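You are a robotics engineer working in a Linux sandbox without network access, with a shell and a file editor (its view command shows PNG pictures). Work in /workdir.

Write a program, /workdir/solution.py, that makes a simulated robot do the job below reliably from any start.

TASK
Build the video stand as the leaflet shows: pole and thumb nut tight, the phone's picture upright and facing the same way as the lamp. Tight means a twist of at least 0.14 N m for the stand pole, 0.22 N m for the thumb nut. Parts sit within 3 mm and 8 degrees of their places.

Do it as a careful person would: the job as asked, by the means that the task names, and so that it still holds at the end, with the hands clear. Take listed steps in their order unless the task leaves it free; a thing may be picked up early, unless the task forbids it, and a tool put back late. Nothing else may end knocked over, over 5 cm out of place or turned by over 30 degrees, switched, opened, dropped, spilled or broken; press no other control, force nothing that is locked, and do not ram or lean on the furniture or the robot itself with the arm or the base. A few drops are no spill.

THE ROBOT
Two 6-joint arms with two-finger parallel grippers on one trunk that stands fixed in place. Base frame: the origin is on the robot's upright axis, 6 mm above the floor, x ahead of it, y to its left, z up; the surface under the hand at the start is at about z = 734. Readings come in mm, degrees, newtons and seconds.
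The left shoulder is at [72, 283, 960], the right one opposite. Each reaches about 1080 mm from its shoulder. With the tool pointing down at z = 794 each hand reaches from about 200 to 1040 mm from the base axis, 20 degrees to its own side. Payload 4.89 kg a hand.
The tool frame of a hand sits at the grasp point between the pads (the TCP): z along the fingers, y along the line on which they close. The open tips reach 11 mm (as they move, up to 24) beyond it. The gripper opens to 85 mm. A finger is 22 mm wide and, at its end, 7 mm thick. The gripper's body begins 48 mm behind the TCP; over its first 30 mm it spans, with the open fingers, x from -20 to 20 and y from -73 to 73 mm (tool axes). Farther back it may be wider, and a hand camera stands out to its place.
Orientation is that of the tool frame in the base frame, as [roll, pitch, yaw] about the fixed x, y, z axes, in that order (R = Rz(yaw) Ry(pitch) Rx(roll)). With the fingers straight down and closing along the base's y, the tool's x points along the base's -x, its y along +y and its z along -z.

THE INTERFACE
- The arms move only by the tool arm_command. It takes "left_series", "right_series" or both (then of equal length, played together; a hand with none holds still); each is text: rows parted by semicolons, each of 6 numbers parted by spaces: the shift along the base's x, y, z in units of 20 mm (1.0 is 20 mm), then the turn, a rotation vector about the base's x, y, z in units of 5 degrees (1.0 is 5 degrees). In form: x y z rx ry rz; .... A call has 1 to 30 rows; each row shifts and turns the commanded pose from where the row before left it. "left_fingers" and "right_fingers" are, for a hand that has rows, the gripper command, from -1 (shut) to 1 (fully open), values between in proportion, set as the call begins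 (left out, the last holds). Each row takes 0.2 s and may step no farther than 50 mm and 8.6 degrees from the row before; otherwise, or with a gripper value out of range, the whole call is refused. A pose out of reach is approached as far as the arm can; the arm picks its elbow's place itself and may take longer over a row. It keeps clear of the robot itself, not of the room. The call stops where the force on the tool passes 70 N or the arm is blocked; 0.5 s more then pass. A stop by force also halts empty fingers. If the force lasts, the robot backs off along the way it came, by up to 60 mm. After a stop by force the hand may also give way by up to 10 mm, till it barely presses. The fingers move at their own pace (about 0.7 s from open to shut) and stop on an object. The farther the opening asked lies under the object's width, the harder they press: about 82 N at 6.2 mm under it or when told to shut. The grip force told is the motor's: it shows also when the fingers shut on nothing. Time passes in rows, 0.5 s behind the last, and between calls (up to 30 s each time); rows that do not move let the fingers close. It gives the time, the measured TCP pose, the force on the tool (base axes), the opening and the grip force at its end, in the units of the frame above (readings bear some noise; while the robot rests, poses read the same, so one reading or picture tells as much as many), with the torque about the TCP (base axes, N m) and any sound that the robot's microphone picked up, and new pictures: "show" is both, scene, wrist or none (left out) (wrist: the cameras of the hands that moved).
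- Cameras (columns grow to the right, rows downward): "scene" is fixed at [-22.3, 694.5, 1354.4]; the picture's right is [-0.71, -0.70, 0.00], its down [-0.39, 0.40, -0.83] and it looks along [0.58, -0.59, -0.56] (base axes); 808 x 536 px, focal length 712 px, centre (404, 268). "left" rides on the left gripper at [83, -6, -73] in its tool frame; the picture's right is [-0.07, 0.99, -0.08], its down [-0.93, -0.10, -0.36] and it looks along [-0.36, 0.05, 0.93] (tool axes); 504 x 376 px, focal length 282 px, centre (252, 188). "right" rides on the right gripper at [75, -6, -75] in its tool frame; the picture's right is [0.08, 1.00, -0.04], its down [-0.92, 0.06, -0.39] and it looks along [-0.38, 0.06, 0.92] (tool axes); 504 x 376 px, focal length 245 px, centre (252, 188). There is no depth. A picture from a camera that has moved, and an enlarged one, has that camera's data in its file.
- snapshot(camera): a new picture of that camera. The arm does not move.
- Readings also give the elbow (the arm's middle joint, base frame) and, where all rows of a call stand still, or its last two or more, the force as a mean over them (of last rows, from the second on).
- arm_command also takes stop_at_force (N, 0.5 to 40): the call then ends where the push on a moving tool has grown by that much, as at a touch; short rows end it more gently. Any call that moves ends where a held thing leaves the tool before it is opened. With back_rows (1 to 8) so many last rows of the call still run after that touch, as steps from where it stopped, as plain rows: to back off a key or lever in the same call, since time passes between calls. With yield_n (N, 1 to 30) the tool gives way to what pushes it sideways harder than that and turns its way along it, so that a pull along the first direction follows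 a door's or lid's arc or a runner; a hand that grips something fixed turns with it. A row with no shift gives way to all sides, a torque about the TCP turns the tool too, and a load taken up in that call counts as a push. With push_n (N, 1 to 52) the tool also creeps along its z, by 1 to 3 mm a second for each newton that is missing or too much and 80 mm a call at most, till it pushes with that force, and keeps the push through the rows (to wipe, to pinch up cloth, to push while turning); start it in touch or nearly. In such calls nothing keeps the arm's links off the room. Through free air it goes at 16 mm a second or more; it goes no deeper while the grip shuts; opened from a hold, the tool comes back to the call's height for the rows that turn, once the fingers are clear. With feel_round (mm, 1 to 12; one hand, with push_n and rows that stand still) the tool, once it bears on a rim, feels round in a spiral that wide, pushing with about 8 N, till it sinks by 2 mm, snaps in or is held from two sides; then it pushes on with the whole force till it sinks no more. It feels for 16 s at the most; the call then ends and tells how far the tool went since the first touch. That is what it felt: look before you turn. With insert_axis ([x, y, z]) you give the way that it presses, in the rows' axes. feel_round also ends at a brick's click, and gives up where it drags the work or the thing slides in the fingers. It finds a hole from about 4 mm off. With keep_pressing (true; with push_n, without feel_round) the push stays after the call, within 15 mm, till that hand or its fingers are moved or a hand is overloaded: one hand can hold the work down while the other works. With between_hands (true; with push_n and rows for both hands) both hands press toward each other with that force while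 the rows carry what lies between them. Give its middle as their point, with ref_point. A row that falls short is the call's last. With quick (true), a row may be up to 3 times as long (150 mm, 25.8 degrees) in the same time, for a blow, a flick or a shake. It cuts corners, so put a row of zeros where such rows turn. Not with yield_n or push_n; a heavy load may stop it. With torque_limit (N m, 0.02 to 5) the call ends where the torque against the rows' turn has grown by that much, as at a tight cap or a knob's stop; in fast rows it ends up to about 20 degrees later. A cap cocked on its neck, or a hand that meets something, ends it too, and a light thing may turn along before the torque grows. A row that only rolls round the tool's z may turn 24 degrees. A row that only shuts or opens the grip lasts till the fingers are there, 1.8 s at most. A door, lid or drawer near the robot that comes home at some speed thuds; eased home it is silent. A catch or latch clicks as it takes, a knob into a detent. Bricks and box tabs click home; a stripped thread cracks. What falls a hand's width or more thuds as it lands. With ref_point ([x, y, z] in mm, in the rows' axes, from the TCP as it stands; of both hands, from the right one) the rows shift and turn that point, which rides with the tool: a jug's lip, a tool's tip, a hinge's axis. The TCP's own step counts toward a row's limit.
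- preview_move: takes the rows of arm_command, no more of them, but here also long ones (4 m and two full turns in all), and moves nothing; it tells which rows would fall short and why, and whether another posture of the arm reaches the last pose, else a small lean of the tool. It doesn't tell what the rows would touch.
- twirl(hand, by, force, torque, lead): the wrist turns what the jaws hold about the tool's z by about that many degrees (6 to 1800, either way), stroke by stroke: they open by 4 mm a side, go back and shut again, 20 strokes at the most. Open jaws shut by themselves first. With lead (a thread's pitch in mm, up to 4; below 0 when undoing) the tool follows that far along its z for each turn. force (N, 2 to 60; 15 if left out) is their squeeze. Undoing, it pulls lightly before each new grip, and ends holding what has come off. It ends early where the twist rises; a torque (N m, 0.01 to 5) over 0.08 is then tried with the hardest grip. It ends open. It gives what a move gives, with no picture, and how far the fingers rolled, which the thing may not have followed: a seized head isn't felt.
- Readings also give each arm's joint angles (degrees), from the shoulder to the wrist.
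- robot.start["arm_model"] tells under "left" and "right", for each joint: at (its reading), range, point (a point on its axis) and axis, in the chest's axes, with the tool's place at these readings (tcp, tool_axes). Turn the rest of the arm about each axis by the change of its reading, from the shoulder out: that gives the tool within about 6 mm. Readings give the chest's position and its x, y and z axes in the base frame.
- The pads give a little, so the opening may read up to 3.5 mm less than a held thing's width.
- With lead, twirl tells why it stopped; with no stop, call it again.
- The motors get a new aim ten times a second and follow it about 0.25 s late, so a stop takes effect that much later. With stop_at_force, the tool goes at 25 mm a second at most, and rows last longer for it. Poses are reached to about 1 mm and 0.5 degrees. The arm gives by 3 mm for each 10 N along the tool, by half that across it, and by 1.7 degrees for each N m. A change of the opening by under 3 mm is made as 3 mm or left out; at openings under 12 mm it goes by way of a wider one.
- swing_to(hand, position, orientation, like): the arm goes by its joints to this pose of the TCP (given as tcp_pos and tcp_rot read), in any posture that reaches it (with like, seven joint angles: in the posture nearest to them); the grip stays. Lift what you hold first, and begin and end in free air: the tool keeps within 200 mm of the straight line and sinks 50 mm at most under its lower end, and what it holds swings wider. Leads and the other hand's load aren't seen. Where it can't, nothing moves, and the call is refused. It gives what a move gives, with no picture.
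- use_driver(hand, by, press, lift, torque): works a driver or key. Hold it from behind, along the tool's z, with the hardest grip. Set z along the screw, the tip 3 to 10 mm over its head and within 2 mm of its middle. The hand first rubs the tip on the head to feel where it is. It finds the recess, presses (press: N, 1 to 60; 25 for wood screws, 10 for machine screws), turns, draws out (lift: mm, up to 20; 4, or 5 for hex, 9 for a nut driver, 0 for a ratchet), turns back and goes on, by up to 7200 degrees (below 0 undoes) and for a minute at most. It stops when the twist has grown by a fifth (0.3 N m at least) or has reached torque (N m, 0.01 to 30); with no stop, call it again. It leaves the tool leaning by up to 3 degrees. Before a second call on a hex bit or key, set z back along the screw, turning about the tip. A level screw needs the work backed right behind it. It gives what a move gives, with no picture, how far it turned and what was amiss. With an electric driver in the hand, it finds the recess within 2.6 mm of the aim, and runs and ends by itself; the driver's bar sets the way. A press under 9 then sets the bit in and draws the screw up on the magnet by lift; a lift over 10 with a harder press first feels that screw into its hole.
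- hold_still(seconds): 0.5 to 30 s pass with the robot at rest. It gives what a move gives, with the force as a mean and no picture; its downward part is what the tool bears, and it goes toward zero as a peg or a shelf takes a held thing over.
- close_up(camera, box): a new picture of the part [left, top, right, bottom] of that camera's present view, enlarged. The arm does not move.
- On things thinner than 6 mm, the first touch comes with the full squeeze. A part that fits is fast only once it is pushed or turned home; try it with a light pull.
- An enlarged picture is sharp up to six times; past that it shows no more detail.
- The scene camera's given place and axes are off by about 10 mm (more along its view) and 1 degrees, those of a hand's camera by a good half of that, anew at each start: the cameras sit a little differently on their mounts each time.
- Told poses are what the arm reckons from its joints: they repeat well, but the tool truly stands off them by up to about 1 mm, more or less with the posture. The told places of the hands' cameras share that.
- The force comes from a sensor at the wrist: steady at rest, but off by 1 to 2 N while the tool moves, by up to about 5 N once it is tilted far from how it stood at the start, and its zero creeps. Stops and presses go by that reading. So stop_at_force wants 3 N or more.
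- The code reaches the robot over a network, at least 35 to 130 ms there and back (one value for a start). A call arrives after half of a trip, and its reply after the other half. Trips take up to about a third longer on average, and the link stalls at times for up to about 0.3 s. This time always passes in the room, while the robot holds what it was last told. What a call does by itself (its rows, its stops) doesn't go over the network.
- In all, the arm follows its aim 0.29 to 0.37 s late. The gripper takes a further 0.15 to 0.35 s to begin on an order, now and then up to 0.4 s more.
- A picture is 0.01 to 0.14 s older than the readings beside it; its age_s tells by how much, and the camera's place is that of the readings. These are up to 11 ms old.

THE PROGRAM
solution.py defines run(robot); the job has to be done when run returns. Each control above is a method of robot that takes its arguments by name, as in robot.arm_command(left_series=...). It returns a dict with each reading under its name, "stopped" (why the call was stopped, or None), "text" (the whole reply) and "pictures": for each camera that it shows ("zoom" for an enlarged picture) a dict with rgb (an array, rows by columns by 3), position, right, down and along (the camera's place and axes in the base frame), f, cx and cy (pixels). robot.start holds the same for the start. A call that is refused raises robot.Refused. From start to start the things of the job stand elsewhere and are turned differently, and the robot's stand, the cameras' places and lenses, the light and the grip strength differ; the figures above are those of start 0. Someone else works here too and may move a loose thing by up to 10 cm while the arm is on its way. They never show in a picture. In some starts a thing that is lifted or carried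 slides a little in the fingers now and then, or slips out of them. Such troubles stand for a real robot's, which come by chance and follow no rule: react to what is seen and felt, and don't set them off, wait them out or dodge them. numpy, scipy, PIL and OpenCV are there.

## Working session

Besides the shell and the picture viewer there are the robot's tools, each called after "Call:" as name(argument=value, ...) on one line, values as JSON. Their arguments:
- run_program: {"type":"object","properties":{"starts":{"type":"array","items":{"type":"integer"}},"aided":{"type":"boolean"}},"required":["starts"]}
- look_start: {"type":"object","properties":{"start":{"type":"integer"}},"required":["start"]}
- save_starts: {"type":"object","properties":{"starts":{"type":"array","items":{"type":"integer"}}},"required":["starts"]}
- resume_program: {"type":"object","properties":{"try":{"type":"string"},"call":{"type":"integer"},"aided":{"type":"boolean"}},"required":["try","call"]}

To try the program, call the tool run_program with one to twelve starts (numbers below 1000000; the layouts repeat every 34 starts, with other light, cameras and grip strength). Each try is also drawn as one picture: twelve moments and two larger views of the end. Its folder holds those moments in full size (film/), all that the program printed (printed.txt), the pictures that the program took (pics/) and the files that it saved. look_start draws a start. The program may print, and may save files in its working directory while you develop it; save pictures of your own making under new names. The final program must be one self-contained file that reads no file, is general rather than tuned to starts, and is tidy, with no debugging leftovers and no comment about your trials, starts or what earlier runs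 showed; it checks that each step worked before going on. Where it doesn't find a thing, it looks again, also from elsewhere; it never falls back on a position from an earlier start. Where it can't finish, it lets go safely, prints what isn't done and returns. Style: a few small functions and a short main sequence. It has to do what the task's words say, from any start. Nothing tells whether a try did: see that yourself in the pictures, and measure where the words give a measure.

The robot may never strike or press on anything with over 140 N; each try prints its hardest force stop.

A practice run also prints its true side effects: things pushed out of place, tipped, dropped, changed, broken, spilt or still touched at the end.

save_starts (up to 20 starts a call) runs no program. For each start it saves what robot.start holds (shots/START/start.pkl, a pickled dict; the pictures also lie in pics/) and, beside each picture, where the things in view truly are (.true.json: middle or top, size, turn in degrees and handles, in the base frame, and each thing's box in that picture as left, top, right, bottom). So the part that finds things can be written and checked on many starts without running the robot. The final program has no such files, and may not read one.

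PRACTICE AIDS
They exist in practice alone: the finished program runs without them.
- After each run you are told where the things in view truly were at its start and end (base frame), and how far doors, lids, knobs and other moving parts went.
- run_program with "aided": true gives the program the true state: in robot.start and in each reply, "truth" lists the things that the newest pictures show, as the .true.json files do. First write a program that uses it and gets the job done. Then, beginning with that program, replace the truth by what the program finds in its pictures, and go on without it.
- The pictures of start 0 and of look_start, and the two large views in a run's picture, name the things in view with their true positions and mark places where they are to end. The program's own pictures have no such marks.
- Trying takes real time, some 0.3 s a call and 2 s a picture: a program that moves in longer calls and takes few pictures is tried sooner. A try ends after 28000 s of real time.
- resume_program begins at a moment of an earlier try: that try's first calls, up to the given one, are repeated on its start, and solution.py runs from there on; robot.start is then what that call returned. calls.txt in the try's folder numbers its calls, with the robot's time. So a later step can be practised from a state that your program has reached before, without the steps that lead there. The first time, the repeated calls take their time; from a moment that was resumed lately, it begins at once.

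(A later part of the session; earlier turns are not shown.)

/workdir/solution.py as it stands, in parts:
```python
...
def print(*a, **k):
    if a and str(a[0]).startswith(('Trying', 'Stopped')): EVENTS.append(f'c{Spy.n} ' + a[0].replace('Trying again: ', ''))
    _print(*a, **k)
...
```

```bash
cd /workdir && cat build.sh && ./build.sh && wc solution.py && grep -n "truth\|open(\|pickle\|imwrite" solution.py; cat src/e_bench.py
```

```text
#!/bin/bash
# build.sh            -> final program;  build.sh dev [main]  -> with logging hooks (and another main)
cd /workdir
python - "$@" <<'PY'
import sys,glob
files=sorted(glob.glob('src/*.py'))
core="\n\n\n".join(open(f).read().strip("\n") for f in files)+"\n"
open('dev/core.py','w').write(core+"\n\n"+open('dev/hooks.py').read())
out=core
if len(sys.argv)>1:
    for f in ['dev/hooks.py']+[f'dev/{n}.py' for n in sys.argv[2:]]: out+="\n\n"+open(f).read()
open('solution.py','w').write(out)
compile(out,'solution.py','exec')
PY
python -c "import runpy; runpy.run_path('/workdir/solution.py')['run']" || echo BUILD BROKEN
 1776 11316 89752 solution.py
# ---------------------------------------------------------------- moving about and looking

TABLE_ABOUT = 734
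DETOURS = (0, 0), (0, 50), (60, 0), (0, 110), (130, 0), (0, 190), (70, 140), (0, 280), (180, 180)     # back and up
MARGIN = 25             # the room that a hand keeps on its way, where it can
CAMERA_SLANT = 25       # between a camera's axis and its tool's


def vantages(arm, target, bearings, slants, distances):
    """Tool poses from which the camera looks at the target along a bearing, slanted from the plumb line."""
    camera = arm.mount @ arm.mount_error
    for distance, slant, bearing, side in product(distances, slants, bearings, (1, -1)):
        tool = pose(turn=Z * (bearing + 90 - 90 * side)) @ pose(turn=Y * (180 + CAMERA_SLANT - side * slant))
        yield pose(target - put(tool @ camera, distance * Z)) @ tool


class Space:
    """The free room among the table, some things and, if given, the other arm."""

    def __init__(self, bench, things, other=None):
        self.bench = bench
        bodies = [(thing.shape, thing.frame) for thing in things] + ([(other.hand, other.tool)] if other else [])
        points = np.vstack([put(frame, shape.cloud) for shape, frame in bodies])
        self.points = points[bench.height(points) > 1]
        self.tree = KDTree(self.points)
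        self.balls = other.links(other.joints) if other else np.zeros((1, 3))

    def beside(self, shape, frame):
        """The least gap between a body and anything that stands on the table."""
        near = self.points[self.tree.query_ball_point(put(frame, shape.middle), shape.radius + 30)]
        return min(shape.gap(put(inv(frame), near)).min(initial=99), shape.gap(put(inv(frame), self.balls)).min() - LINK_RADIUS)

    def under(self, shape, frame):
        return self.bench.height(put(frame, shape.corners)).min()

    def round_hand(self, arm, tool):
        return min(gap(shape, tool @ frame) for shape, frame in arm.bodies for gap in (self.beside, self.under))

    def round_links(self, arm, joints):
        """The least gap round the arm's links, which also keep to the robot's front and the board's surroundings."""
        balls = arm.links(joints)
        gaps = [self.tree.query(balls, distance_upper_bound=200)[0], self.bench.height(balls),
                cdist(balls, self.balls).min(1) - LINK_RADIUS,
                np.maximum(norm(balls[:, :2], axis=1) - 110, balls[:, 2] - arm.chest[2, 3] - 60)]
        if self.bench.board.pose is not None:
            local = put(inv(self.bench.board.pose), balls)
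            gaps += [BOARD_HALF[0] + 380 - np.abs(local[:, 0]), BOARD_HALF[1] + 350 - local[:, 1]]
        return np.min(gaps) - LINK_RADIUS


class Bench:
    """The robot and what it knows of the things before it."""

    def __init__(self, robot):
        self.robot = robot
        self.arms = [Arm(robot, "left"), Arm(robot, "right")]
        self.board, self.leaflet, self.parts = Thing("work board", BOARD), Thing("leaflet", LEAFLET), kit()

    def other(self, arm):
        return self.arms[arm is self.arms[0]]

    def things(self, *but):
        """The things whose places are known."""
        return [thing for thing in (self.board, self.leaflet, *self.parts) if thing.pose is not None and thing not in but]

    def stand(self, first):
        """All that is built so far, beginning with this part of it."""
        return [first] + [part for part in self.parts if part.fitted and part is not first]

    def height(self, points):
        """How high each point is over the board or the table."""
        if self.board.pose is None:
            return points[..., 2] - TABLE_ABOUT - BOARD_TOP
        local = put(inv(self.board.frame), points)
        return (local[..., 2] - BOARD_TOP * (np.abs(local[..., :2]) < BOARD_HALF - 0.5).all(-1)) * self.board.size

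    def ground(self, points):
        """The places on the board or the table right under the points."""
        return points - self.height(points)[..., None] * Z

    def route(self, arm, goal, other=None, margin=MARGIN):
        """Poses that take the hand to the goal, round whatever is in the way, or None."""
        end = arm.solve(goal)
        if end is None or arm.avoids(goal):
            return None
        space = Space(self, self.things(arm.load), other)
        ends = [(tool, space.round_hand(arm, tool)) for tool in (arm.aim, goal)]
        if ends[1][1] < 1 or space.round_links(arm, end) < 15:
            return None

        def wanted(tool):
            return min(margin, *(room - 2 + max(0, norm((tool - at)[:3, 3]) - 80) / 5 for at, room in ends))

        def free(stations, least=-np.inf):
            return all(space.round_hand(arm, tool) >= max(least, wanted(tool))
                       for a, b in pairwise(stations) for tool in line(a, b, 25))

        def ways_out(tool, joints):
            outs = [pose(Z * up) @ tool @ pose(-Z * back) for back, up in DETOURS]
            return [(rank, out, arm.solve(out, joints) if rank else joints) for rank, out in enumerate(outs) if free([tool, out])]
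        pairs = sorted(product(ways_out(arm.aim, arm.joints), ways_out(goal, end)), key=lambda pair: pair[0][0] + pair[1][0])
        for least, ((_, rise, first), (_, sink, last)) in product((12, 2), pairs):
            if first is not None and last is not None:
                swing = np.linspace(first, last, int(np.abs(last - first).max() / 3) + 2)
                stations = [rise, *(arm.forward(joints)[0] for joints in swing[1:-1]), sink]
                if all(space.round_links(arm, joints) > 15 for joints in swing[:0:-3]) and free([rise] + stations, least):
                    return line(arm.aim, rise) + in_rows(stations) + line(sink, goal)
        return None

    def travel(self, arm, goals, margin=MARGIN):
        """Takes the hand to the first of the goals that it can get to, coming back from the others; an idle arm makes way."""
        other = self.other(arm)
        for goal in goals:
            route = self.route(arm, goal, other, margin)
            if not route and not other.busy and self.route(arm, goal, None, margin):
                route = first_of(self.park(other, [place]) and self.route(arm, goal, other, margin) for place in other.parks)
            if route:
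                start = arm.aim
                arm.follow(route)
                self.settle()
                if arm.near(goal):
                    return True
                arm.barred.append(goal)
                got = np.argmin([norm((tool - arm.tool)[:3, 3]) + 5 * norm(turn_between(tool, arm.tool)) for tool in route])
                arm.follow([tool for a, b in pairwise([arm.aim, *route[:got][::-1], start, start]) for tool in line(a, b)])
        return False

    def go(self, arm, goal):
        if not (self.travel(arm, [goal]) or self.travel(arm, [goal], MARGIN / 3)):
            self.get_clear(arm)
            if not self.travel(arm, [goal], MARGIN / 3):
                arm.barred.append(goal)
                raise Setback(f"the {arm.side} hand found no way to its goal")

    def get_clear(self, arm):
        """Feels its way up into free air, sideways first if something is above the hand or its load."""
        space = Space(self, self.things(arm.load), self.other(arm))

        def way(shift):
            return [pose(shift) @ arm.aim, pose(shift + 100 * Z) @ arm.aim]

        def worth(shift):
            rooms = [space.round_hand(arm, tool) for a, b in pairwise([arm.aim, *way(shift)]) for tool in line(a, b, 15)]
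            return min(15, *rooms) + np.clip(rooms, 0, 25).mean() / 10 - norm(shift) / 100
        shifts = [put(pose(turn=Z * bearing), X * length) for length in (50, 100, 160) for bearing in range(0, 360, 30)]
        for tool in way(max([0 * X, *shifts], key=worth)):
            if arm.move(tool, step=5, stop_at_force=6):
                break

    def set_fingers(self, arm, opening):
        """Sets the empty hand's opening, rising first where it lacks the room."""
        if abs(opening - arm.opening) > 2:
            if Space(self, self.things(), self.other(arm)).beside(hand_shape(opening), arm.tool) < 2:
                self.park(arm)
            arm.fingers(opening)

    def park(self, arm, places=None):
        route = first_of(self.route(arm, place, self.other(arm)) for place in places or arm.parks)
        if route and not arm.near(route[-1]):
            arm.follow(route + route[-1:])
        return bool(route)

    def settle(self):
        reply = self.robot.hold_still(seconds=0.5)
        for arm in self.arms:
            arm.read(reply)

    def picture(self, arm, centre, half):
        corners = np.r_[centre - half, centre + half].clip(0, np.tile(PICTURE, 2))
        return self.robot.close_up(camera=arm.side, box=corners.tolist())["pictures"]["zoom"]

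    def wide_view(self, arm, distance):
        """All that the camera sees, in four enlarged tiles."""
        tiles = [[self.picture(arm, PICTURE * (x, y) / 4, PICTURE / 4) for y in (1, 3)] for x in (1, 3)]
        image = joined(*(joined(upper["rgb"], lower["rgb"]).swapaxes(0, 1) for upper, lower in tiles)).swapaxes(0, 1)
        if arm.white is None:
            arm.white = colour_cast(image)
        return View(arm, tiles[0][0], image, distance, [(each.hand, each.tool) for each in self.arms])

    def close_view(self, arm, target, span):
        """An enlarged picture of so many mm round the target."""
        local = put(inv(arm.tool @ arm.mount @ arm.mount_error), target)
        half = np.clip(span / local[2] * arm.focal / PICTURE[1], 1 / 6, 1) * PICTURE / 2
        picture = self.picture(arm, np.clip(local[:2] / local[2] * arm.focal + PICTURE / 2, half, PICTURE - half), half)
        return View(arm, picture, picture["rgb"], local[2], [(each.hand, each.tool) for each in self.arms])
```

```bash
cd /workdir && cp solution.py /workdir/dev/final_v1.py && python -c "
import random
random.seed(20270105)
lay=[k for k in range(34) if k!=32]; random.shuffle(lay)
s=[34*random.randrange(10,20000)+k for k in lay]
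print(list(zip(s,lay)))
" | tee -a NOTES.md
```

```text
[(581887, 11), (321089, 27), (197175, 9), (527699, 19), (540568, 2), (604600, 12), (20153, 25), (115290, 30), (283429, 5), (181431, 7), (253548, 10), (372090, 28), (640058, 8), (168712, 4), (51924, 6), (463715, 23), (441553, 29), (192124, 24), (244735, 3), (457691, 17), (603794, 22), (215824, 26), (63873, 21), (487049, 33), (609212, 0), (155738, 18), (569316, 20), (245957, 1), (1172, 16), (527081, 13), (138462, 14), (456499, 15), (495343, 31)]
```

Call:
run_program(starts=[581887,321089,197175,527699,540568])

```text
start 581887: the program ran to its end; ended at 1535 s after 755 calls; force stops 0; side effects: none; picture: runs/040_start581887/film.png
truly, at the start (base frame, mm): stand foot middle [687.0, 0.0, 755.0], turned 176.0 degrees; cross bar middle [579.0, -17.0, 748.0], turned 95.0 degrees; riser middle [784.0, 334.0, 749.0], turned 96.0 degrees; riser middle [580.0, -239.0, 761.0], turned -82.0 degrees; phone cradle middle [627.0, 254.0, 757.0], turned 115.0 degrees; demo phone middle [776.0, -224.0, 773.0], turned 95.0 degrees; video lamp middle [693.0, 362.0, 759.0], turned -48.0 degrees; amber diffuser middle [575.0, -180.0, 769.0], turned -85.0 degrees; lamp battery middle [653.0, -205.0, 770.0], turned -153.0 degrees; microphone holder middle [568.0, -320.0, 759.0], turned 41.0 degrees; microphone middle [656.0, -319.0, 773.0], turned -9.0 degrees; windscreen middle [643.0, -139.0, 759.0]; stand pole middle [657.0, 150.0, 754.0], turned -64.0 degrees; thumb nut middle [486.0, 83.0, 738.0], turned -102.0 degrees; beige work board middle [664.0, -10.0, 743.0], turned -85.0 degrees
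truly, at the end (base frame, mm): stand foot middle [690.0, 0.0, 755.0], turned -168.0 degrees; cross bar middle [673.0, -11.0, 822.0], turned -57.0 degrees; riser middle [635.0, 85.0, 836.0], turned 123.0 degrees; riser middle [744.0, -85.0, 836.0], turned -57.0 degrees; phone cradle middle [651.0, -25.0, 832.0], turned 123.0 degrees; demo phone middle [651.0, -24.0, 865.0], turned -57.0 degrees; video lamp middle [638.0, 87.0, 873.0], turned -58.0 degrees; amber diffuser middle [628.0, 81.0, 887.0], turned -57.0 degrees; lamp battery middle [647.0, 92.0, 887.0], turned -58.0 degrees; microphone holder middle [745.0, -85.0, 861.0], turned 32.0 degrees; microphone middle [745.0, -85.0, 892.0], turned -6.0 degrees; windscreen middle [745.0, -85.0, 916.0]; stand pole middle [690.0, 0.0, 798.0], turned 72.0 degrees; thumb nut middle [689.0, 0.0, 835.0], turned -178.0 degrees
The stand pole is in its place.
The cross bar is in its place.
The thumb nut is in its place.
The lamp's riser is in its place.
The microphone's riser is in its place.
The phone cradle is in its place.
The microphone holder is in its place.
The video lamp is in its place.
The microphone is in its place.
The amber diffuser is in its place.
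The lamp battery is in its place.
The windscreen is in its place.
The demo phone is in its place.
The amber diffuser is in its place.
The lamp battery is in its place.
The windscreen is in its place.
The demo phone is in its place.
The video stand is built.

start 321089: the program ran to its end; ended at 1580 s after 811 calls; force stops 0; side effects: none; picture: runs/040_start321089/film.png
truly, at the start (base frame, mm): stand foot middle [463.0, -125.0, 757.0], turned -122.0 degrees; cross bar middle [348.0, -69.0, 749.0], turned -108.0 degrees; riser middle [294.0, 238.0, 751.0], turned -22.0 degrees; riser middle [261.0, 30.0, 751.0], turned -144.0 degrees; phone cradle middle [388.0, 222.0, 758.0], turned 50.0 degrees; demo phone middle [465.0, -306.0, 773.0], turned 82.0 degrees; video lamp middle [264.0, 122.0, 756.0], turned 64.0 degrees; amber diffuser middle [292.0, -243.0, 770.0], turned -87.0 degrees; lamp battery middle [598.0, -240.0, 759.0], turned 92.0 degrees; microphone holder middle [572.0, -315.0, 749.0], turned 59.0 degrees; microphone middle [426.0, -409.0, 763.0], turned 178.0 degrees; windscreen middle [415.0, -330.0, 762.0]; stand pole middle [636.0, 63.0, 744.0], turned -61.0 degrees; thumb nut middle [479.0, 70.0, 751.0], turned -112.0 degrees; video stand leaflet middle [795.0, -129.0, 865.0], turned -95.0 degrees; beige work board middle [425.0, -86.0, 745.0], turned -96.0 degrees
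truly, at the end (base frame, mm): stand foot middle [464.0, -123.0, 757.0], turned -122.0 degrees; cross bar middle [448.0, -112.0, 821.0], turned -124.0 degrees; riser middle [519.0, -42.0, 834.0], turned -34.0 degrees; riser middle [411.0, -204.0, 834.0], turned -124.0 degrees; phone cradle middle [428.0, -98.0, 831.0], turned 57.0 degrees; demo phone middle [428.0, -98.0, 862.0], turned -123.0 degrees; video lamp middle [523.0, -44.0, 870.0], turned -124.0 degrees; amber diffuser middle [514.0, -37.0, 884.0], turned -124.0 degrees; lamp battery middle [531.0, -49.0, 884.0], turned 56.0 degrees; microphone holder middle [411.0, -204.0, 859.0], turned 54.0 degrees; microphone middle [410.0, -204.0, 888.0], turned 167.0 degrees; windscreen middle [411.0, -204.0, 912.0]; stand pole middle [464.0, -123.0, 798.0], turned 36.0 degrees; thumb nut middle [464.0, -123.0, 834.0], turned -63.0 degrees
Trying again: the stand pole slipped out of the fingers.
The stand pole is in its place.
The cross bar is in its place.
The thumb nut is in its place.
The lamp's riser is in its place.
The microphone's riser is in its place.
The phone cradle is in its place.
The microphone holder is in its place.
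The video lamp is in its place.
The microphone is in its place.
The amber diffuser is in its place.
The lamp battery is in its place.
The windscreen is in its place.
The demo phone is in its place.
The amber diffuser is in its place.
The lamp battery is in its place.
The windscreen is in its place.
The demo phone is in its place.
The video stand is built.

start 197175: the program ran to its end; ended at 1919 s after 867 calls; force stops 0; side effects: none; picture: runs/040_start197175/film.png
truly, at the start (base frame, mm): stand foot middle [682.0, 5.0, 770.0], turned 166.0 degrees; cross bar middle [571.0, -31.0, 763.0], turned 68.0 degrees; riser middle [666.0, -110.0, 776.0], turned 81.0 degrees; riser middle [748.0, 53.0, 776.0], turned -158.0 degrees; phone cradle middle [681.0, 139.0, 772.0], turned 170.0 degrees; demo phone middle [690.0, -278.0, 788.0], turned 78.0 degrees; video lamp middle [602.0, 353.0, 774.0], turned -81.0 degrees; amber diffuser middle [500.0, -176.0, 784.0], turned -103.0 degrees; lamp battery middle [716.0, -190.0, 785.0], turned -1.0 degrees; microphone holder middle [452.0, -384.0, 762.0], turned 51.0 degrees; microphone middle [614.0, -423.0, 777.0], turned -138.0 degrees; windscreen middle [783.0, -271.0, 763.0]; stand pole middle [858.0, 147.0, 758.0], turned -119.0 degrees; thumb nut middle [785.0, 21.0, 765.0], turned 17.0 degrees; beige work board middle [648.0, -40.0, 758.0], turned -102.0 degrees; video stand leaflet middle [964.0, -129.0, 878.0], turned -101.0 degrees
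truly, at the end (base frame, mm): stand foot middle [681.0, 6.0, 770.0], turned -131.0 degrees; cross bar middle [667.0, -9.0, 837.0], turned -44.0 degrees; riser middle [608.0, 75.0, 851.0], turned 136.0 degrees; riser middle [754.0, -64.0, 851.0], turned 136.0 degrees; phone cradle middle [649.0, -28.0, 847.0], turned 137.0 degrees; demo phone middle [649.0, -27.0, 880.0], turned -43.0 degrees; video lamp middle [610.0, 78.0, 888.0], turned -44.0 degrees; amber diffuser middle [602.0, 70.0, 902.0], turned 136.0 degrees; lamp battery middle [617.0, 85.0, 902.0], turned -44.0 degrees; microphone holder middle [754.0, -64.0, 876.0], turned 46.0 degrees; microphone middle [754.0, -64.0, 907.0], turned -144.0 degrees; windscreen middle [754.0, -63.0, 931.0]; stand pole middle [681.0, 6.0, 813.0], turned 172.0 degrees; thumb nut middle [681.0, 6.0, 850.0], turned -177.0 degrees
The stand pole is in its place.
The cross bar is in its place.
The thumb nut is in its place.
The lamp's riser is in its place.
Trying again: the left hand found no way to its goal.
The microphone's riser is in its place.
The phone cradle is in its place.
The microphone holder is in its place.
The video lamp is in its place.
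The microphone is in its place.
The amber diffuser is in its place.
The lamp battery is in its place.
The windscreen is in its place.
The demo phone is in its place.
The amber diffuser is in its place.
The lamp battery is in its place.
The windscreen is in its place.
The demo phone is in its place.
The video stand is built.

start 527699: the program ran to its end; ended at 1656 s after 786 calls; force stops 0; side effects: none; picture: runs/040_start527699/film.png
truly, at the start (base frame, mm): stand foot middle [671.0, -20.0, 767.0], turned -94.0 degrees; cross bar middle [507.0, 18.0, 759.0], turned 87.0 degrees; riser middle [837.0, 208.0, 761.0], turned -30.0 degrees; riser middle [420.0, -262.0, 773.0], turned -58.0 degrees; phone cradle middle [821.0, 277.0, 757.0], turned 170.0 degrees; demo phone middle [642.0, -244.0, 785.0], turned 85.0 degrees; video lamp middle [528.0, 369.0, 771.0], turned -109.0 degrees; amber diffuser middle [472.0, -163.0, 781.0], turned -99.0 degrees; lamp battery middle [648.0, -155.0, 782.0], turned -33.0 degrees; microphone holder middle [685.0, -274.0, 771.0], turned -47.0 degrees; microphone middle [608.0, -378.0, 774.0], turned -21.0 degrees; windscreen middle [436.0, -354.0, 759.0]; stand pole middle [785.0, 154.0, 766.0], turned -42.0 degrees; thumb nut middle [587.0, 167.0, 761.0], turned -145.0 degrees; beige work board middle [604.0, -15.0, 754.0], turned -99.0 degrees; video stand leaflet middle [986.0, -70.0, 874.0], turned -99.0 degrees
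truly, at the end (base frame, mm): stand foot middle [672.0, -21.0, 767.0], turned -90.0 degrees; cross bar middle [657.0, -5.0, 836.0], turned -136.0 degrees; riser middle [748.0, 51.0, 850.0], turned -46.0 degrees; riser middle [596.0, -92.0, 850.0], turned -47.0 degrees; phone cradle middle [639.0, 14.0, 846.0], turned -137.0 degrees; demo phone middle [639.0, 14.0, 880.0], turned -137.0 degrees; video lamp middle [751.0, 48.0, 888.0], turned -136.0 degrees; amber diffuser middle [743.0, 57.0, 903.0], turned -136.0 degrees; lamp battery middle [758.0, 41.0, 903.0], turned 44.0 degrees; microphone holder middle [596.0, -92.0, 876.0], turned -49.0 degrees; microphone middle [597.0, -92.0, 908.0], turned -31.0 degrees; windscreen middle [597.0, -92.0, 932.0]; stand pole middle [672.0, -21.0, 811.0], turned -71.0 degrees; thumb nut middle [672.0, -21.0, 850.0], turned 70.0 degrees
The stand pole is in its place.
The cross bar is in its place.
The thumb nut is in its place.
The lamp's riser is in its place.
The microphone's riser is in its place.
The phone cradle is in its place.
The microphone holder is in its place.
The video lamp is in its place.
The microphone is in its place.
The amber diffuser is in its place.
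The lamp battery is in its place.
The windscreen is in its place.
The demo phone is in its place.
The amber diffuser is in its place.
The lamp battery is in its place.
The windscreen is in its place.
The demo phone is in its place.
The video stand is built.

start 540568: the program ran to its end; ended at 1769 s after 846 calls; force stops 0; side effects: none; picture: runs/040_start540568/film.png
truly, at the start (base frame, mm): stand foot middle [507.0, 12.0, 757.0], turned -72.0 degrees; cross bar middle [392.0, 8.0, 750.0], turned 92.0 degrees; riser middle [539.0, -85.0, 763.0], turned 159.0 degrees; riser middle [638.0, 160.0, 742.0], turned 89.0 degrees; phone cradle middle [652.0, 299.0, 748.0], turned 174.0 degrees; demo phone middle [576.0, -211.0, 775.0], turned 92.0 degrees; video lamp middle [339.0, 368.0, 757.0], turned 25.0 degrees; amber diffuser middle [378.0, -155.0, 771.0], turned -88.0 degrees; lamp battery middle [300.0, -190.0, 760.0], turned -102.0 degrees; microphone holder middle [346.0, -351.0, 749.0], turned 56.0 degrees; microphone middle [558.0, -338.0, 764.0], turned -172.0 degrees; windscreen middle [359.0, -273.0, 762.0]; stand pole middle [539.0, 102.0, 756.0], turned -73.0 degrees; thumb nut middle [490.0, 174.0, 752.0], turned 6.0 degrees; video stand leaflet middle [773.0, 28.0, 865.0], turned -85.0 degrees; beige work board middle [478.0, 10.0, 745.0], turned -88.0 degrees
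truly, at the end (base frame, mm): stand foot middle [508.0, 11.0, 757.0], turned -73.0 degrees; cross bar middle [495.0, 27.0, 824.0], turned -138.0 degrees; riser middle [433.0, -57.0, 838.0], turned 131.0 degrees; riser middle [583.0, 80.0, 838.0], turned 42.0 degrees; phone cradle middle [477.0, 46.0, 834.0], turned -137.0 degrees; demo phone middle [478.0, 46.0, 867.0], turned -137.0 degrees; video lamp middle [586.0, 77.0, 875.0], turned -138.0 degrees; amber diffuser middle [578.0, 86.0, 889.0], turned -139.0 degrees; lamp battery middle [592.0, 70.0, 890.0], turned -138.0 degrees; microphone holder middle [433.0, -57.0, 863.0], turned 39.0 degrees; microphone middle [433.0, -57.0, 894.0], turned -178.0 degrees; windscreen middle [433.0, -57.0, 918.0]; stand pole middle [508.0, 11.0, 800.0], turned 16.0 degrees; thumb nut middle [508.0, 11.0, 838.0], turned -30.0 degrees
The stand pole is in its place.
The cross bar is in its place.
The thumb nut is in its place.
The lamp's riser is in its place.
The microphone's riser is in its place.
The phone cradle is in its place.
The microphone holder is in its place.
The video lamp is in its place.
The microphone is in its place.
The amber diffuser is in its place.
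The lamp battery is in its place.
The windscreen is in its place.
The demo phone is in its place.
The amber diffuser is in its place.
The lamp battery is in its place.
The windscreen is in its place.
The demo phone is in its place.
The video stand is built.
```

View /workdir/runs/040_start581887/film.png

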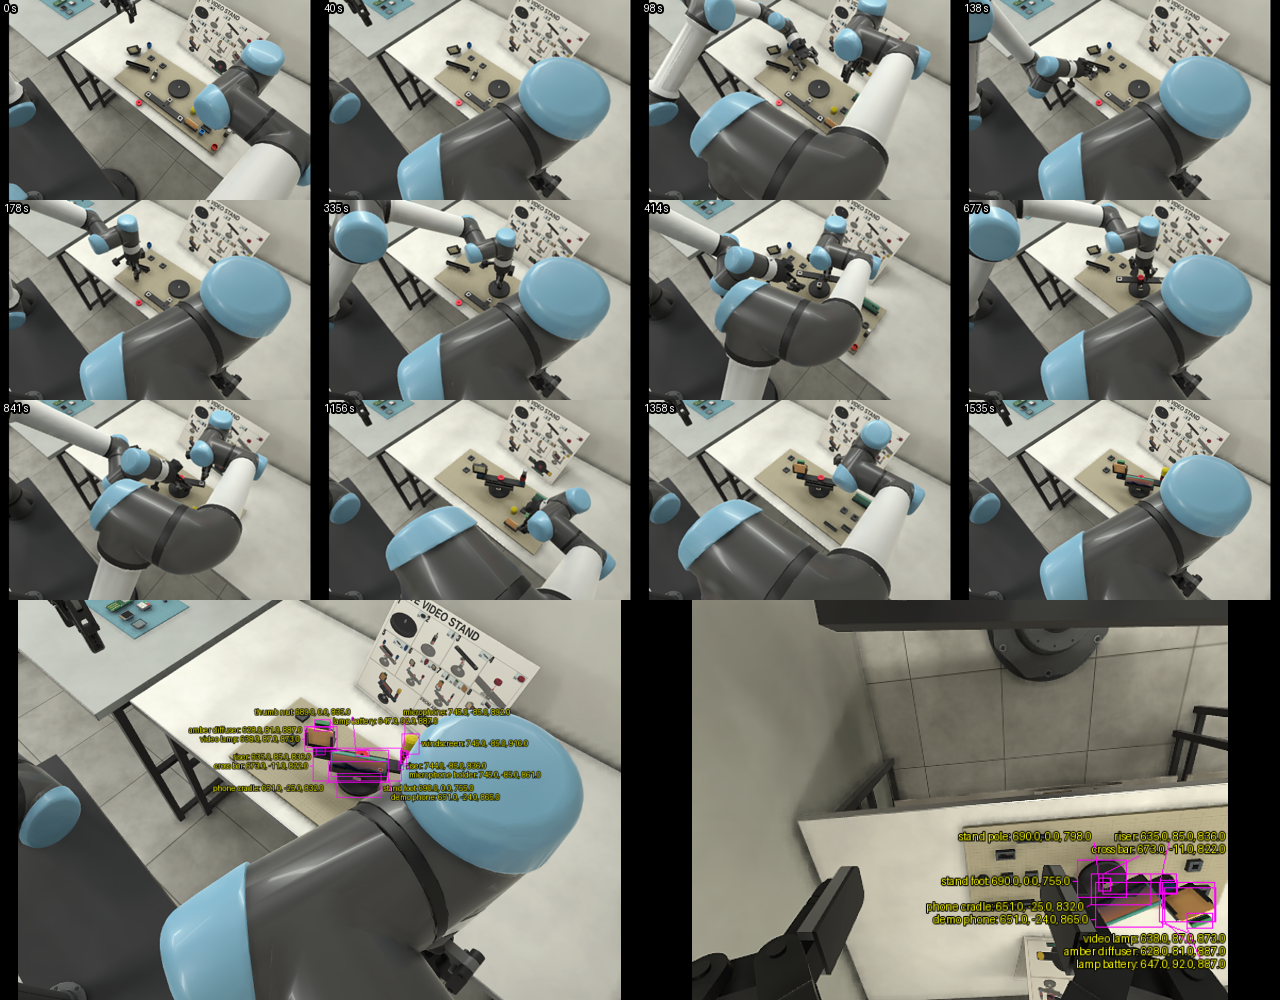

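```bash
cd /workdir && ls runs/040_start581887 runs/040_start581887/film; ls runs/040_start581887/pics | tail -8; tail -30 runs/040_start581887/calls.txt | cut -c1-220; df -h /workdir | tail -1
```

```text
runs/040_start581887:
calls.txt
film
film.png
pics
printed.txt
solution.py

runs/040_start581887/film:
00_0s.png
01_40s.png
02_98s.png
03_138s.png
04_178s.png
05_335s.png
06_414s.png
07_677s.png
08_841s.png
09_1156s.png
10_1358s.png
11_1535s.png
795_zoom.json
795_zoom.png
798_zoom.json
798_zoom.png
801_zoom.json
801_zoom.png
804_zoom.json
804_zoom.png
726 1477.7 s close_up
727 1480.9 s arm_command
728 1482.0 s hold_still
729 1482.0 s close_up
730 1488.1 s arm_command
731 1489.2 s hold_still
732 1489.2 s close_up
733 1494.8 s arm_command
734 1495.8 s hold_still
735 1495.9 s close_up
736 1500.7 s arm_command
737 1501.7 s hold_still
738 1501.8 s close_up
739 1504.5 s arm_command
740 1505.6 s hold_still
741 1505.6 s close_up
742 1507.8 s arm_command
743 1508.9 s hold_still
744 1509.0 s close_up
745 1514.5 s arm_command
746 1515.5 s hold_still
747 1515.6 s close_up
748 1520.6 s arm_command
749 1521.7 s hold_still
750 1521.7 s close_up
751 1524.5 s arm_command
752 1525.6 s hold_still
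753 1525.6 s close_up
754 1531.0 s arm_command
755 1535.4 s arm_command
/dev/vda        252G  7.8G   74G  10% /
```

```bash
cd /workdir && cat > tools/endsheet.py <<'E'
import sys,glob,cv2,numpy as np
rows=[]
for d in sorted(glob.glob(f'runs/{sys.argv[1]}_*')):
    ps=sorted(glob.glob(d+'/pics/*_zoom.png'),key=lambda p:int(p.split('/')[-1].split('_')[0]))
    ims=[cv2.resize(cv2.imread(p),(380,283)) for p in ps[-3:]]
    f=cv2.imread(sorted(glob.glob(d+'/film/*.png'))[-1]); ims.append(cv2.resize(f,(426,283)))
    r=np.hstack(ims); cv2.putText(r,d.split('_')[-1],(5,20),0,.6,(0,255,255),2); rows.append(r)
cv2.imwrite(f'view/end_{sys.argv[1]}.png',np.vstack(rows))
E
python tools/endsheet.py 040
```

```text
(no output)
```

View /workdir/view/end_040.png

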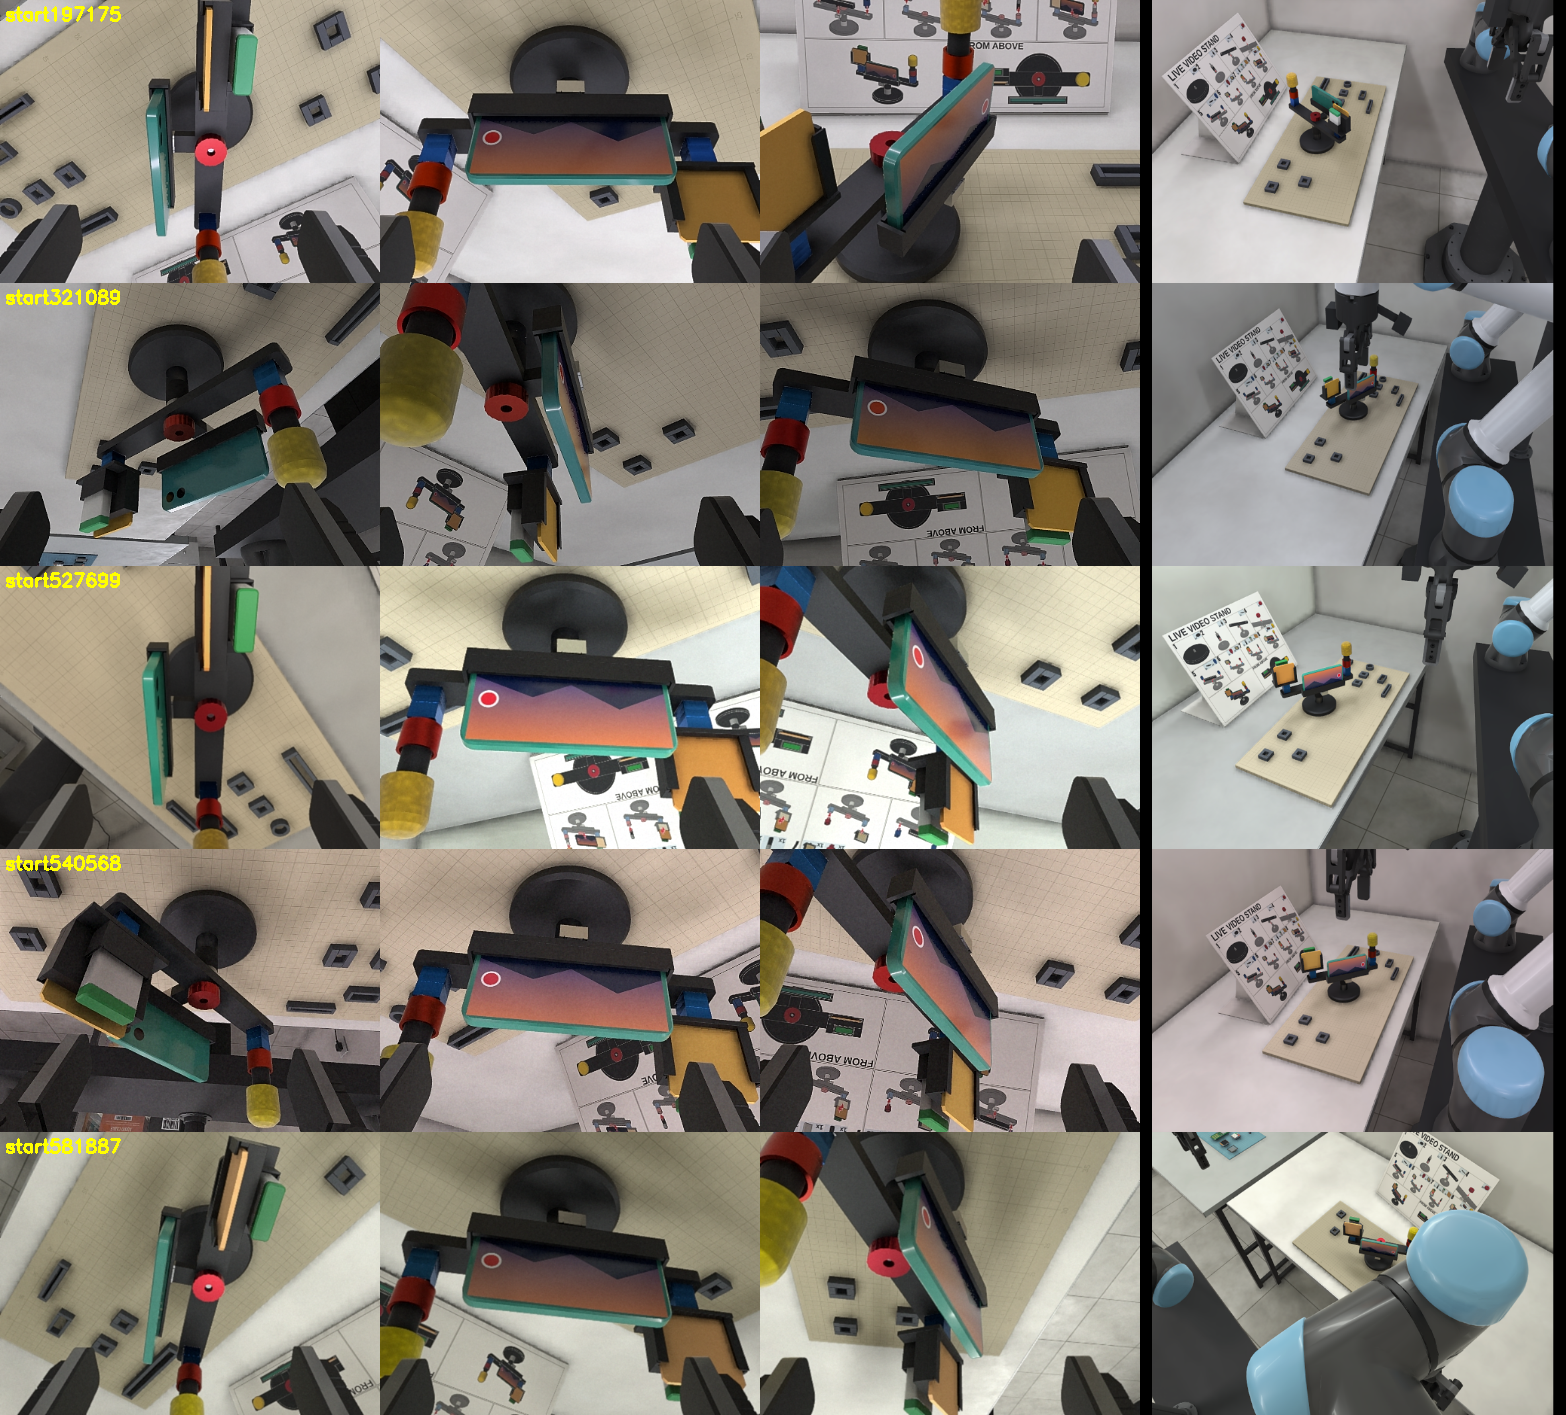

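Call:
run_program(starts=[604600,20153,115290,283429,181431])

```text
start 604600: the program ran to its end; ended at 1872 s after 943 calls; force stops 0; side effects: none; picture: runs/041_start604600/film.png
truly, at the start (base frame, mm): stand foot middle [581.0, 58.0, 769.0], turned -87.0 degrees; cross bar middle [469.0, 61.0, 761.0], turned -79.0 degrees; riser middle [720.0, 347.0, 763.0], turned -95.0 degrees; riser middle [620.0, -24.0, 774.0], turned -151.0 degrees; phone cradle middle [648.0, 407.0, 760.0], turned -103.0 degrees; demo phone middle [641.0, -167.0, 786.0], turned 89.0 degrees; video lamp middle [682.0, 266.0, 784.0], turned 171.0 degrees; amber diffuser middle [446.0, -101.0, 783.0], turned -91.0 degrees; lamp battery middle [601.0, -119.0, 783.0], turned -54.0 degrees; microphone holder middle [501.0, -299.0, 760.0], turned 29.0 degrees; microphone middle [577.0, -319.0, 775.0], turned -125.0 degrees; windscreen middle [741.0, -67.0, 761.0]; stand pole middle [392.0, 112.0, 757.0], turned -95.0 degrees; thumb nut middle [602.0, 293.0, 763.0], turned -41.0 degrees; beige work board middle [555.0, 59.0, 756.0], turned -91.0 degrees; video stand leaflet middle [902.0, 37.0, 876.0], turned -88.0 degrees
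truly, at the end (base frame, mm): stand foot middle [583.0, 58.0, 769.0], turned -96.0 degrees; cross bar middle [567.0, 71.0, 835.0], turned -128.0 degrees; riser middle [521.0, -22.0, 849.0], turned -128.0 degrees; riser middle [645.0, 138.0, 849.0], turned -128.0 degrees; phone cradle middle [546.0, 87.0, 845.0], turned 52.0 degrees; demo phone middle [546.0, 87.0, 878.0], turned -128.0 degrees; video lamp middle [649.0, 136.0, 886.0], turned -128.0 degrees; amber diffuser middle [639.0, 144.0, 900.0], turned -128.0 degrees; lamp battery middle [657.0, 130.0, 901.0], turned 52.0 degrees; microphone holder middle [522.0, -22.0, 874.0], turned -36.0 degrees; microphone middle [522.0, -22.0, 905.0], turned -126.0 degrees; windscreen middle [522.0, -22.0, 929.0]; stand pole middle [583.0, 58.0, 812.0], turned 20.0 degrees; thumb nut middle [583.0, 58.0, 849.0], turned 139.0 degrees
Trying again: the stand pole slipped out of the fingers.
The stand pole is in its place.
The cross bar is in its place.
The thumb nut is in its place.
The lamp's riser is in its place.
The microphone's riser is in its place.
The phone cradle is in its place.
Trying again: the microphone holder is no longer where it was.
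The microphone holder is in its place.
The video lamp is in its place.
The microphone is in its place.
The amber diffuser is in its place.
The lamp battery is in its place.
The windscreen is in its place.
The demo phone is in its place.
The amber diffuser is in its place.
The lamp battery is in its place.
The windscreen is in its place.
The demo phone is in its place.
The video stand is built.

start 20153: the program ran to its end; ended at 1743 s after 850 calls; force stops 0; side effects: none; picture: runs/041_start20153/film.png
truly, at the start (base frame, mm): stand foot middle [522.0, 146.0, 763.0], turned -90.0 degrees; cross bar middle [384.0, 134.0, 756.0], turned -78.0 degrees; riser middle [275.0, 459.0, 757.0], turned -148.0 degrees; riser middle [367.0, -95.0, 769.0], turned 158.0 degrees; phone cradle middle [520.0, 299.0, 765.0], turned 107.0 degrees; demo phone middle [580.0, -43.0, 780.0], turned 101.0 degrees; video lamp middle [575.0, 494.0, 756.0], turned 159.0 degrees; amber diffuser middle [380.0, -20.0, 777.0], turned -79.0 degrees; lamp battery middle [630.0, -31.0, 777.0], turned -101.0 degrees; microphone holder middle [449.0, -216.0, 755.0], turned 31.0 degrees; microphone middle [566.0, -180.0, 769.0], turned -44.0 degrees; windscreen middle [588.0, 118.0, 767.0]; stand pole middle [258.0, 268.0, 755.0], turned 157.0 degrees; thumb nut middle [348.0, 382.0, 757.0], turned -92.0 degrees; beige work board middle [451.0, 155.0, 751.0], turned -79.0 degrees; video stand leaflet middle [780.0, 207.0, 871.0], turned -84.0 degrees
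truly, at the end (base frame, mm): stand foot middle [523.0, 145.0, 763.0], turned -77.0 degrees; cross bar middle [516.0, 126.0, 828.0], turned -20.0 degrees; riser middle [615.0, 110.0, 842.0], turned 160.0 degrees; phone cradle middle [507.0, 103.0, 838.0], turned 160.0 degrees; demo phone middle [507.0, 103.0, 870.0], turned -20.0 degrees; video lamp middle [432.0, 183.0, 878.0], turned -21.0 degrees; amber diffuser middle [428.0, 173.0, 891.0], turned -20.0 degrees; lamp battery middle [436.0, 192.0, 892.0], turned -20.0 degrees; microphone holder middle [615.0, 110.0, 866.0], turned 68.0 degrees; microphone middle [615.0, 111.0, 896.0], turned -51.0 degrees; windscreen middle [615.0, 111.0, 920.0]; stand pole middle [523.0, 145.0, 805.0], turned -32.0 degrees; thumb nut middle [523.0, 145.0, 841.0], turned -70.0 degrees
The stand pole is in its place.
The cross bar is in its place.
The thumb nut is in its place.
The lamp's riser is in its place.
The microphone's riser is in its place.
The phone cradle is in its place.
The microphone holder is in its place.
The video lamp is in its place.
The microphone is in its place.
Trying again: the amber diffuser slipped out of the fingers.
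The amber diffuser is in its place.
The lamp battery is in its place.
The windscreen is in its place.
The demo phone is in its place.
The amber diffuser is in its place.
The lamp battery is in its place.
The windscreen is in its place.
The demo phone is in its place.
The video stand is built.

start 115290: the program ran to its end; ended at 2690 s after 1416 calls; force stops 0; side effects: none; picture: runs/041_start115290/film.png
truly, at the start (base frame, mm): stand foot middle [510.0, -173.0, 756.0], turned -19.0 degrees; cross bar middle [433.0, -63.0, 749.0], turned 69.0 degrees; riser middle [453.0, 269.0, 751.0], turned -15.0 degrees; riser middle [488.0, -368.0, 762.0], turned -87.0 degrees; phone cradle middle [537.0, 116.0, 758.0], turned 81.0 degrees; demo phone middle [525.0, -342.0, 773.0], turned 80.0 degrees; video lamp middle [711.0, 1.0, 760.0], turned 17.0 degrees; amber diffuser middle [376.0, -242.0, 770.0], turned -102.0 degrees; lamp battery middle [346.0, 1.0, 759.0], turned -167.0 degrees; microphone holder middle [313.0, -350.0, 760.0], turned -73.0 degrees; microphone middle [560.0, 30.0, 774.0], turned 80.0 degrees; windscreen middle [343.0, -452.0, 749.0]; stand pole middle [364.0, 176.0, 745.0], turned -100.0 degrees; thumb nut middle [492.0, 146.0, 751.0], turned -34.0 degrees; beige work board middle [497.0, -97.0, 744.0], turned -99.0 degrees; video stand leaflet middle [860.0, -98.0, 864.0], turned -93.0 degrees
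truly, at the end (base frame, mm): stand foot middle [511.0, -172.0, 756.0], turned -22.0 degrees; cross bar middle [494.0, -162.0, 822.0], turned -121.0 degrees; riser middle [563.0, -87.0, 836.0], turned -31.0 degrees; riser middle [470.0, -243.0, 838.0], turned -121.0 degrees; phone cradle middle [473.0, -149.0, 832.0], turned 59.0 degrees; demo phone middle [525.0, -342.0, 773.0], turned 80.0 degrees; video lamp middle [567.0, -89.0, 872.0], turned -121.0 degrees; amber diffuser middle [557.0, -83.0, 886.0], turned 59.0 degrees; lamp battery middle [575.0, -95.0, 886.0], turned -121.0 degrees; microphone holder middle [482.0, -222.0, 842.0], turned -31.0 degrees; microphone middle [498.0, -197.0, 849.0], turned 112.0 degrees; windscreen middle [437.0, -347.0, 761.0]; stand pole middle [511.0, -172.0, 799.0], turned 74.0 degrees; thumb nut middle [511.0, -172.0, 835.0], turned 115.0 degrees
The stand pole is in its place.
The cross bar is in its place.
The thumb nut is in its place.
The lamp's riser is in its place.
The microphone's riser is in its place.
The phone cradle is in its place.
The microphone holder is in its place.
The video lamp is in its place.
The microphone is in its place.
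The amber diffuser is in its place.
Trying again: the lamp battery slipped out of the fingers.
The lamp battery is in its place.
Trying again: the windscreen is not fast in its place.
Trying again: the windscreen and its place don't look as they should.
Trying again: the windscreen is not fast in its place.
Trying again: the windscreen is not fast in its place.
Trying again: the windscreen and its place don't look as they should.
Trying again: the windscreen and its place don't look as they should.
Trying again: the right hand found no way to its goal.
Trying again: the windscreen and its place don't look as they should.
Trying again: the windscreen and its place don't look as they should.
Trying again: the windscreen is not fast in its place.
Stopped: the windscreen could not be fitted. Not fitted: windscreen, demo phone

start 283429: the program ran to its end; ended at 1565 s after 748 calls; force stops 0; side effects: none; picture: runs/041_start283429/film.png
truly, at the start (base frame, mm): stand foot middle [558.0, 6.0, 771.0], turned -52.0 degrees; cross bar middle [431.0, 24.0, 763.0], turned 100.0 degrees; riser middle [320.0, 156.0, 765.0], turned 16.0 degrees; riser middle [469.0, -252.0, 777.0], turned 133.0 degrees; phone cradle middle [426.0, 302.0, 773.0], turned -38.0 degrees; demo phone middle [660.0, -181.0, 789.0], turned 103.0 degrees; video lamp middle [662.0, 197.0, 775.0], turned -96.0 degrees; amber diffuser middle [449.0, -166.0, 786.0], turned -77.0 degrees; lamp battery middle [418.0, -309.0, 774.0], turned 133.0 degrees; microphone holder middle [687.0, -105.0, 775.0], turned -81.0 degrees; microphone middle [609.0, -343.0, 778.0], turned 176.0 degrees; windscreen middle [523.0, -133.0, 776.0]; stand pole middle [604.0, 151.0, 770.0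], turned -142.0 degrees; thumb nut middle [351.0, 213.0, 765.0], turned 120.0 degrees; beige work board middle [516.0, 21.0, 758.0], turned -77.0 degrees; video stand leaflet middle [873.0, 74.0, 878.0], turned -85.0 degrees
truly, at the end (base frame, mm): stand foot middle [561.0, 5.0, 771.0], turned -32.0 degrees; cross bar middle [554.0, 24.0, 840.0], turned -158.0 degrees; riser middle [464.0, -34.0, 854.0], turned 22.0 degrees; riser middle [659.0, 43.0, 854.0], turned 112.0 degrees; phone cradle middle [544.0, 49.0, 850.0], turned 22.0 degrees; demo phone middle [544.0, 50.0, 884.0], turned -158.0 degrees; video lamp middle [660.0, 39.0, 893.0], turned -159.0 degrees; amber diffuser middle [656.0, 51.0, 907.0], turned -159.0 degrees; lamp battery middle [664.0, 29.0, 907.0], turned -159.0 degrees; microphone holder middle [465.0, -34.0, 880.0], turned -67.0 degrees; microphone middle [465.0, -34.0, 912.0], turned -166.0 degrees; windscreen middle [465.0, -34.0, 938.0]; stand pole middle [561.0, 5.0, 816.0], turned -46.0 degrees; thumb nut middle [561.0, 5.0, 854.0], turned -45.0 degrees
The stand pole is in its place.
The cross bar is in its place.
The thumb nut is in its place.
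The lamp's riser is in its place.
The microphone's riser is in its place.
The phone cradle is in its place.
The microphone holder is in its place.
The video lamp is in its place.
The microphone is in its place.
Trying again: the amber diffuser is no longer where it was.
The amber diffuser is in its place.
The lamp battery is in its place.
The windscreen is in its place.
The demo phone is in its place.
The amber diffuser is in its place.
The lamp battery is in its place.
The windscreen is in its place.
The demo phone is in its place.
The video stand is built.

start 181431: the program ran to its end; ended at 1965 s after 900 calls; force stops 0; side effects: none; picture: runs/041_start181431/film.png
truly, at the start (base frame, mm): stand foot middle [533.0, 127.0, 759.0], turned 53.0 degrees; cross bar middle [428.0, 46.0, 752.0], turned -79.0 degrees; riser middle [280.0, 343.0, 754.0], turned -137.0 degrees; riser middle [641.0, 30.0, 765.0], turned 94.0 degrees; phone cradle middle [521.0, 298.0, 761.0], turned -26.0 degrees; demo phone middle [638.0, -115.0, 776.0], turned 103.0 degrees; video lamp middle [345.0, 229.0, 774.0], turned -114.0 degrees; amber diffuser middle [438.0, -99.0, 773.0], turned -77.0 degrees; lamp battery middle [714.0, -68.0, 762.0], turned -51.0 degrees; microphone holder middle [521.0, -171.0, 763.0], turned -78.0 degrees; microphone middle [613.0, -256.0, 765.0], turned 167.0 degrees; windscreen middle [382.0, -174.0, 752.0]; stand pole middle [685.0, 272.0, 747.0], turned 59.0 degrees; thumb nut middle [323.0, 82.0, 743.0], turned 33.0 degrees; beige work board middle [502.0, 78.0, 747.0], turned -77.0 degrees; video stand leaflet middle [849.0, 152.0, 868.0], turned -76.0 degrees
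truly, at the end (base frame, mm): stand foot middle [539.0, 129.0, 759.0], turned 59.0 degrees; cross bar middle [520.0, 129.0, 824.0], turned -88.0 degrees; riser middle [543.0, 31.0, 838.0], turned 92.0 degrees; phone cradle middle [494.0, 128.0, 834.0], turned -87.0 degrees; demo phone middle [494.0, 128.0, 866.0], turned -87.0 degrees; video lamp middle [539.0, 228.0, 874.0], turned -88.0 degrees; amber diffuser middle [527.0, 227.0, 887.0], turned -88.0 degrees; lamp battery middle [549.0, 228.0, 888.0], turned -87.0 degrees; microphone holder middle [543.0, 31.0, 862.0], turned -88.0 degrees; microphone middle [542.0, 31.0, 892.0], turned 168.0 degrees; windscreen middle [543.0, 31.0, 916.0]; stand pole middle [539.0, 129.0, 801.0], turned 3.0 degrees; thumb nut middle [539.0, 129.0, 837.0], turned 48.0 degrees
The stand pole is in its place.
The cross bar is in its place.
The thumb nut is in its place.
The lamp's riser is in its place.
The microphone's riser is in its place.
The phone cradle is in its place.
The microphone holder is in its place.
The video lamp is in its place.
The microphone is in its place.
The amber diffuser is in its place.
The lamp battery is in its place.
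Trying again: the windscreen is not fast in its place.
Trying again: the windscreen is not fast in its place.
Trying again: the windscreen is not fast in its place.
Trying again: the windscreen is not fast in its place.
Trying again: the windscreen is not fast in its place.
The windscreen is in its place.
The demo phone is in its place.
The amber diffuser is in its place.
The lamp battery is in its place.
The windscreen is in its place.
The demo phone is in its place.
The video stand is built.
```

```bash
cd /workdir; python tools/endsheet.py 041; ls runs/041_start115290/pics | wc -l; sed -n 1,5p runs/041_start115290/calls.txt; grep -n twirl runs/041_start115290/calls.txt | tail -2; ls runs/041_start115290/pics/*.png | sed 's/.*\///' | sort -n | awk 'NR>150' | tr '\n' ' ' | sed 's/_zoom.png//g'
```

```text
780
1 2.3 s arm_command
2 3.4 s hold_still
3 3.5 s close_up
4 3.6 s close_up
5 3.7 s close_up
297:297 742.9 s twirl
304:304 762.5 s twirl
691 694 698 701 705 706 707 708 711 712 713 714 718 719 720 721 725 726 727 728 731 732 733 734 737 738 739 740 743 746 751 752 753 754 757 758 759 760 764 765 766 767 771 772 773 774 777 778 779 780 783 784 785 786 789 792 797 810 811 819 820 824 827 830 833 839 848 849 862 865 868 872 875 878 882 885 889 890 891 892 895 896 897 898 902 903 904 905 909 910 911 912 915 916 917 918 921 922 923 924 927 930 934 947 948 954 955 963 966 969 973 977 989 990 1008 1011 1014 1017 1020 1023 1026 1029 1033 1034 1035 1036 1039 1040 1041 1042 1046 1047 1048 1049 1054 1055 1056 1057 1060 1061 1062 1063 1066 1067 1068 1069 1072 1078 1082 1091 1092 1103 1106 1111 1124 1125 1142 1145 1149 1153 1156 1159 1164 1168 1172 1173 1174 1175 1178 1179 1180 1181 1185 1186 1187 1188 1192 1193 1194 1195 1198 1199 1200 1201 1204 1205 1206 1207 1210 1213 1217 1230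 1231 1237 1238 1250 1253 1256 1260 1264 1274 1275 1281 1282 1294 1297 1300 1304 1308 1325 1326 1337 1340 1343 1347 1351 1364 1365 1371 1372 1383 1386 1389 1393 1397 1409 1410 1416 1417 1426 1429 1432 1437 1441 1450 1451 1468 1471 1474 1477 
```

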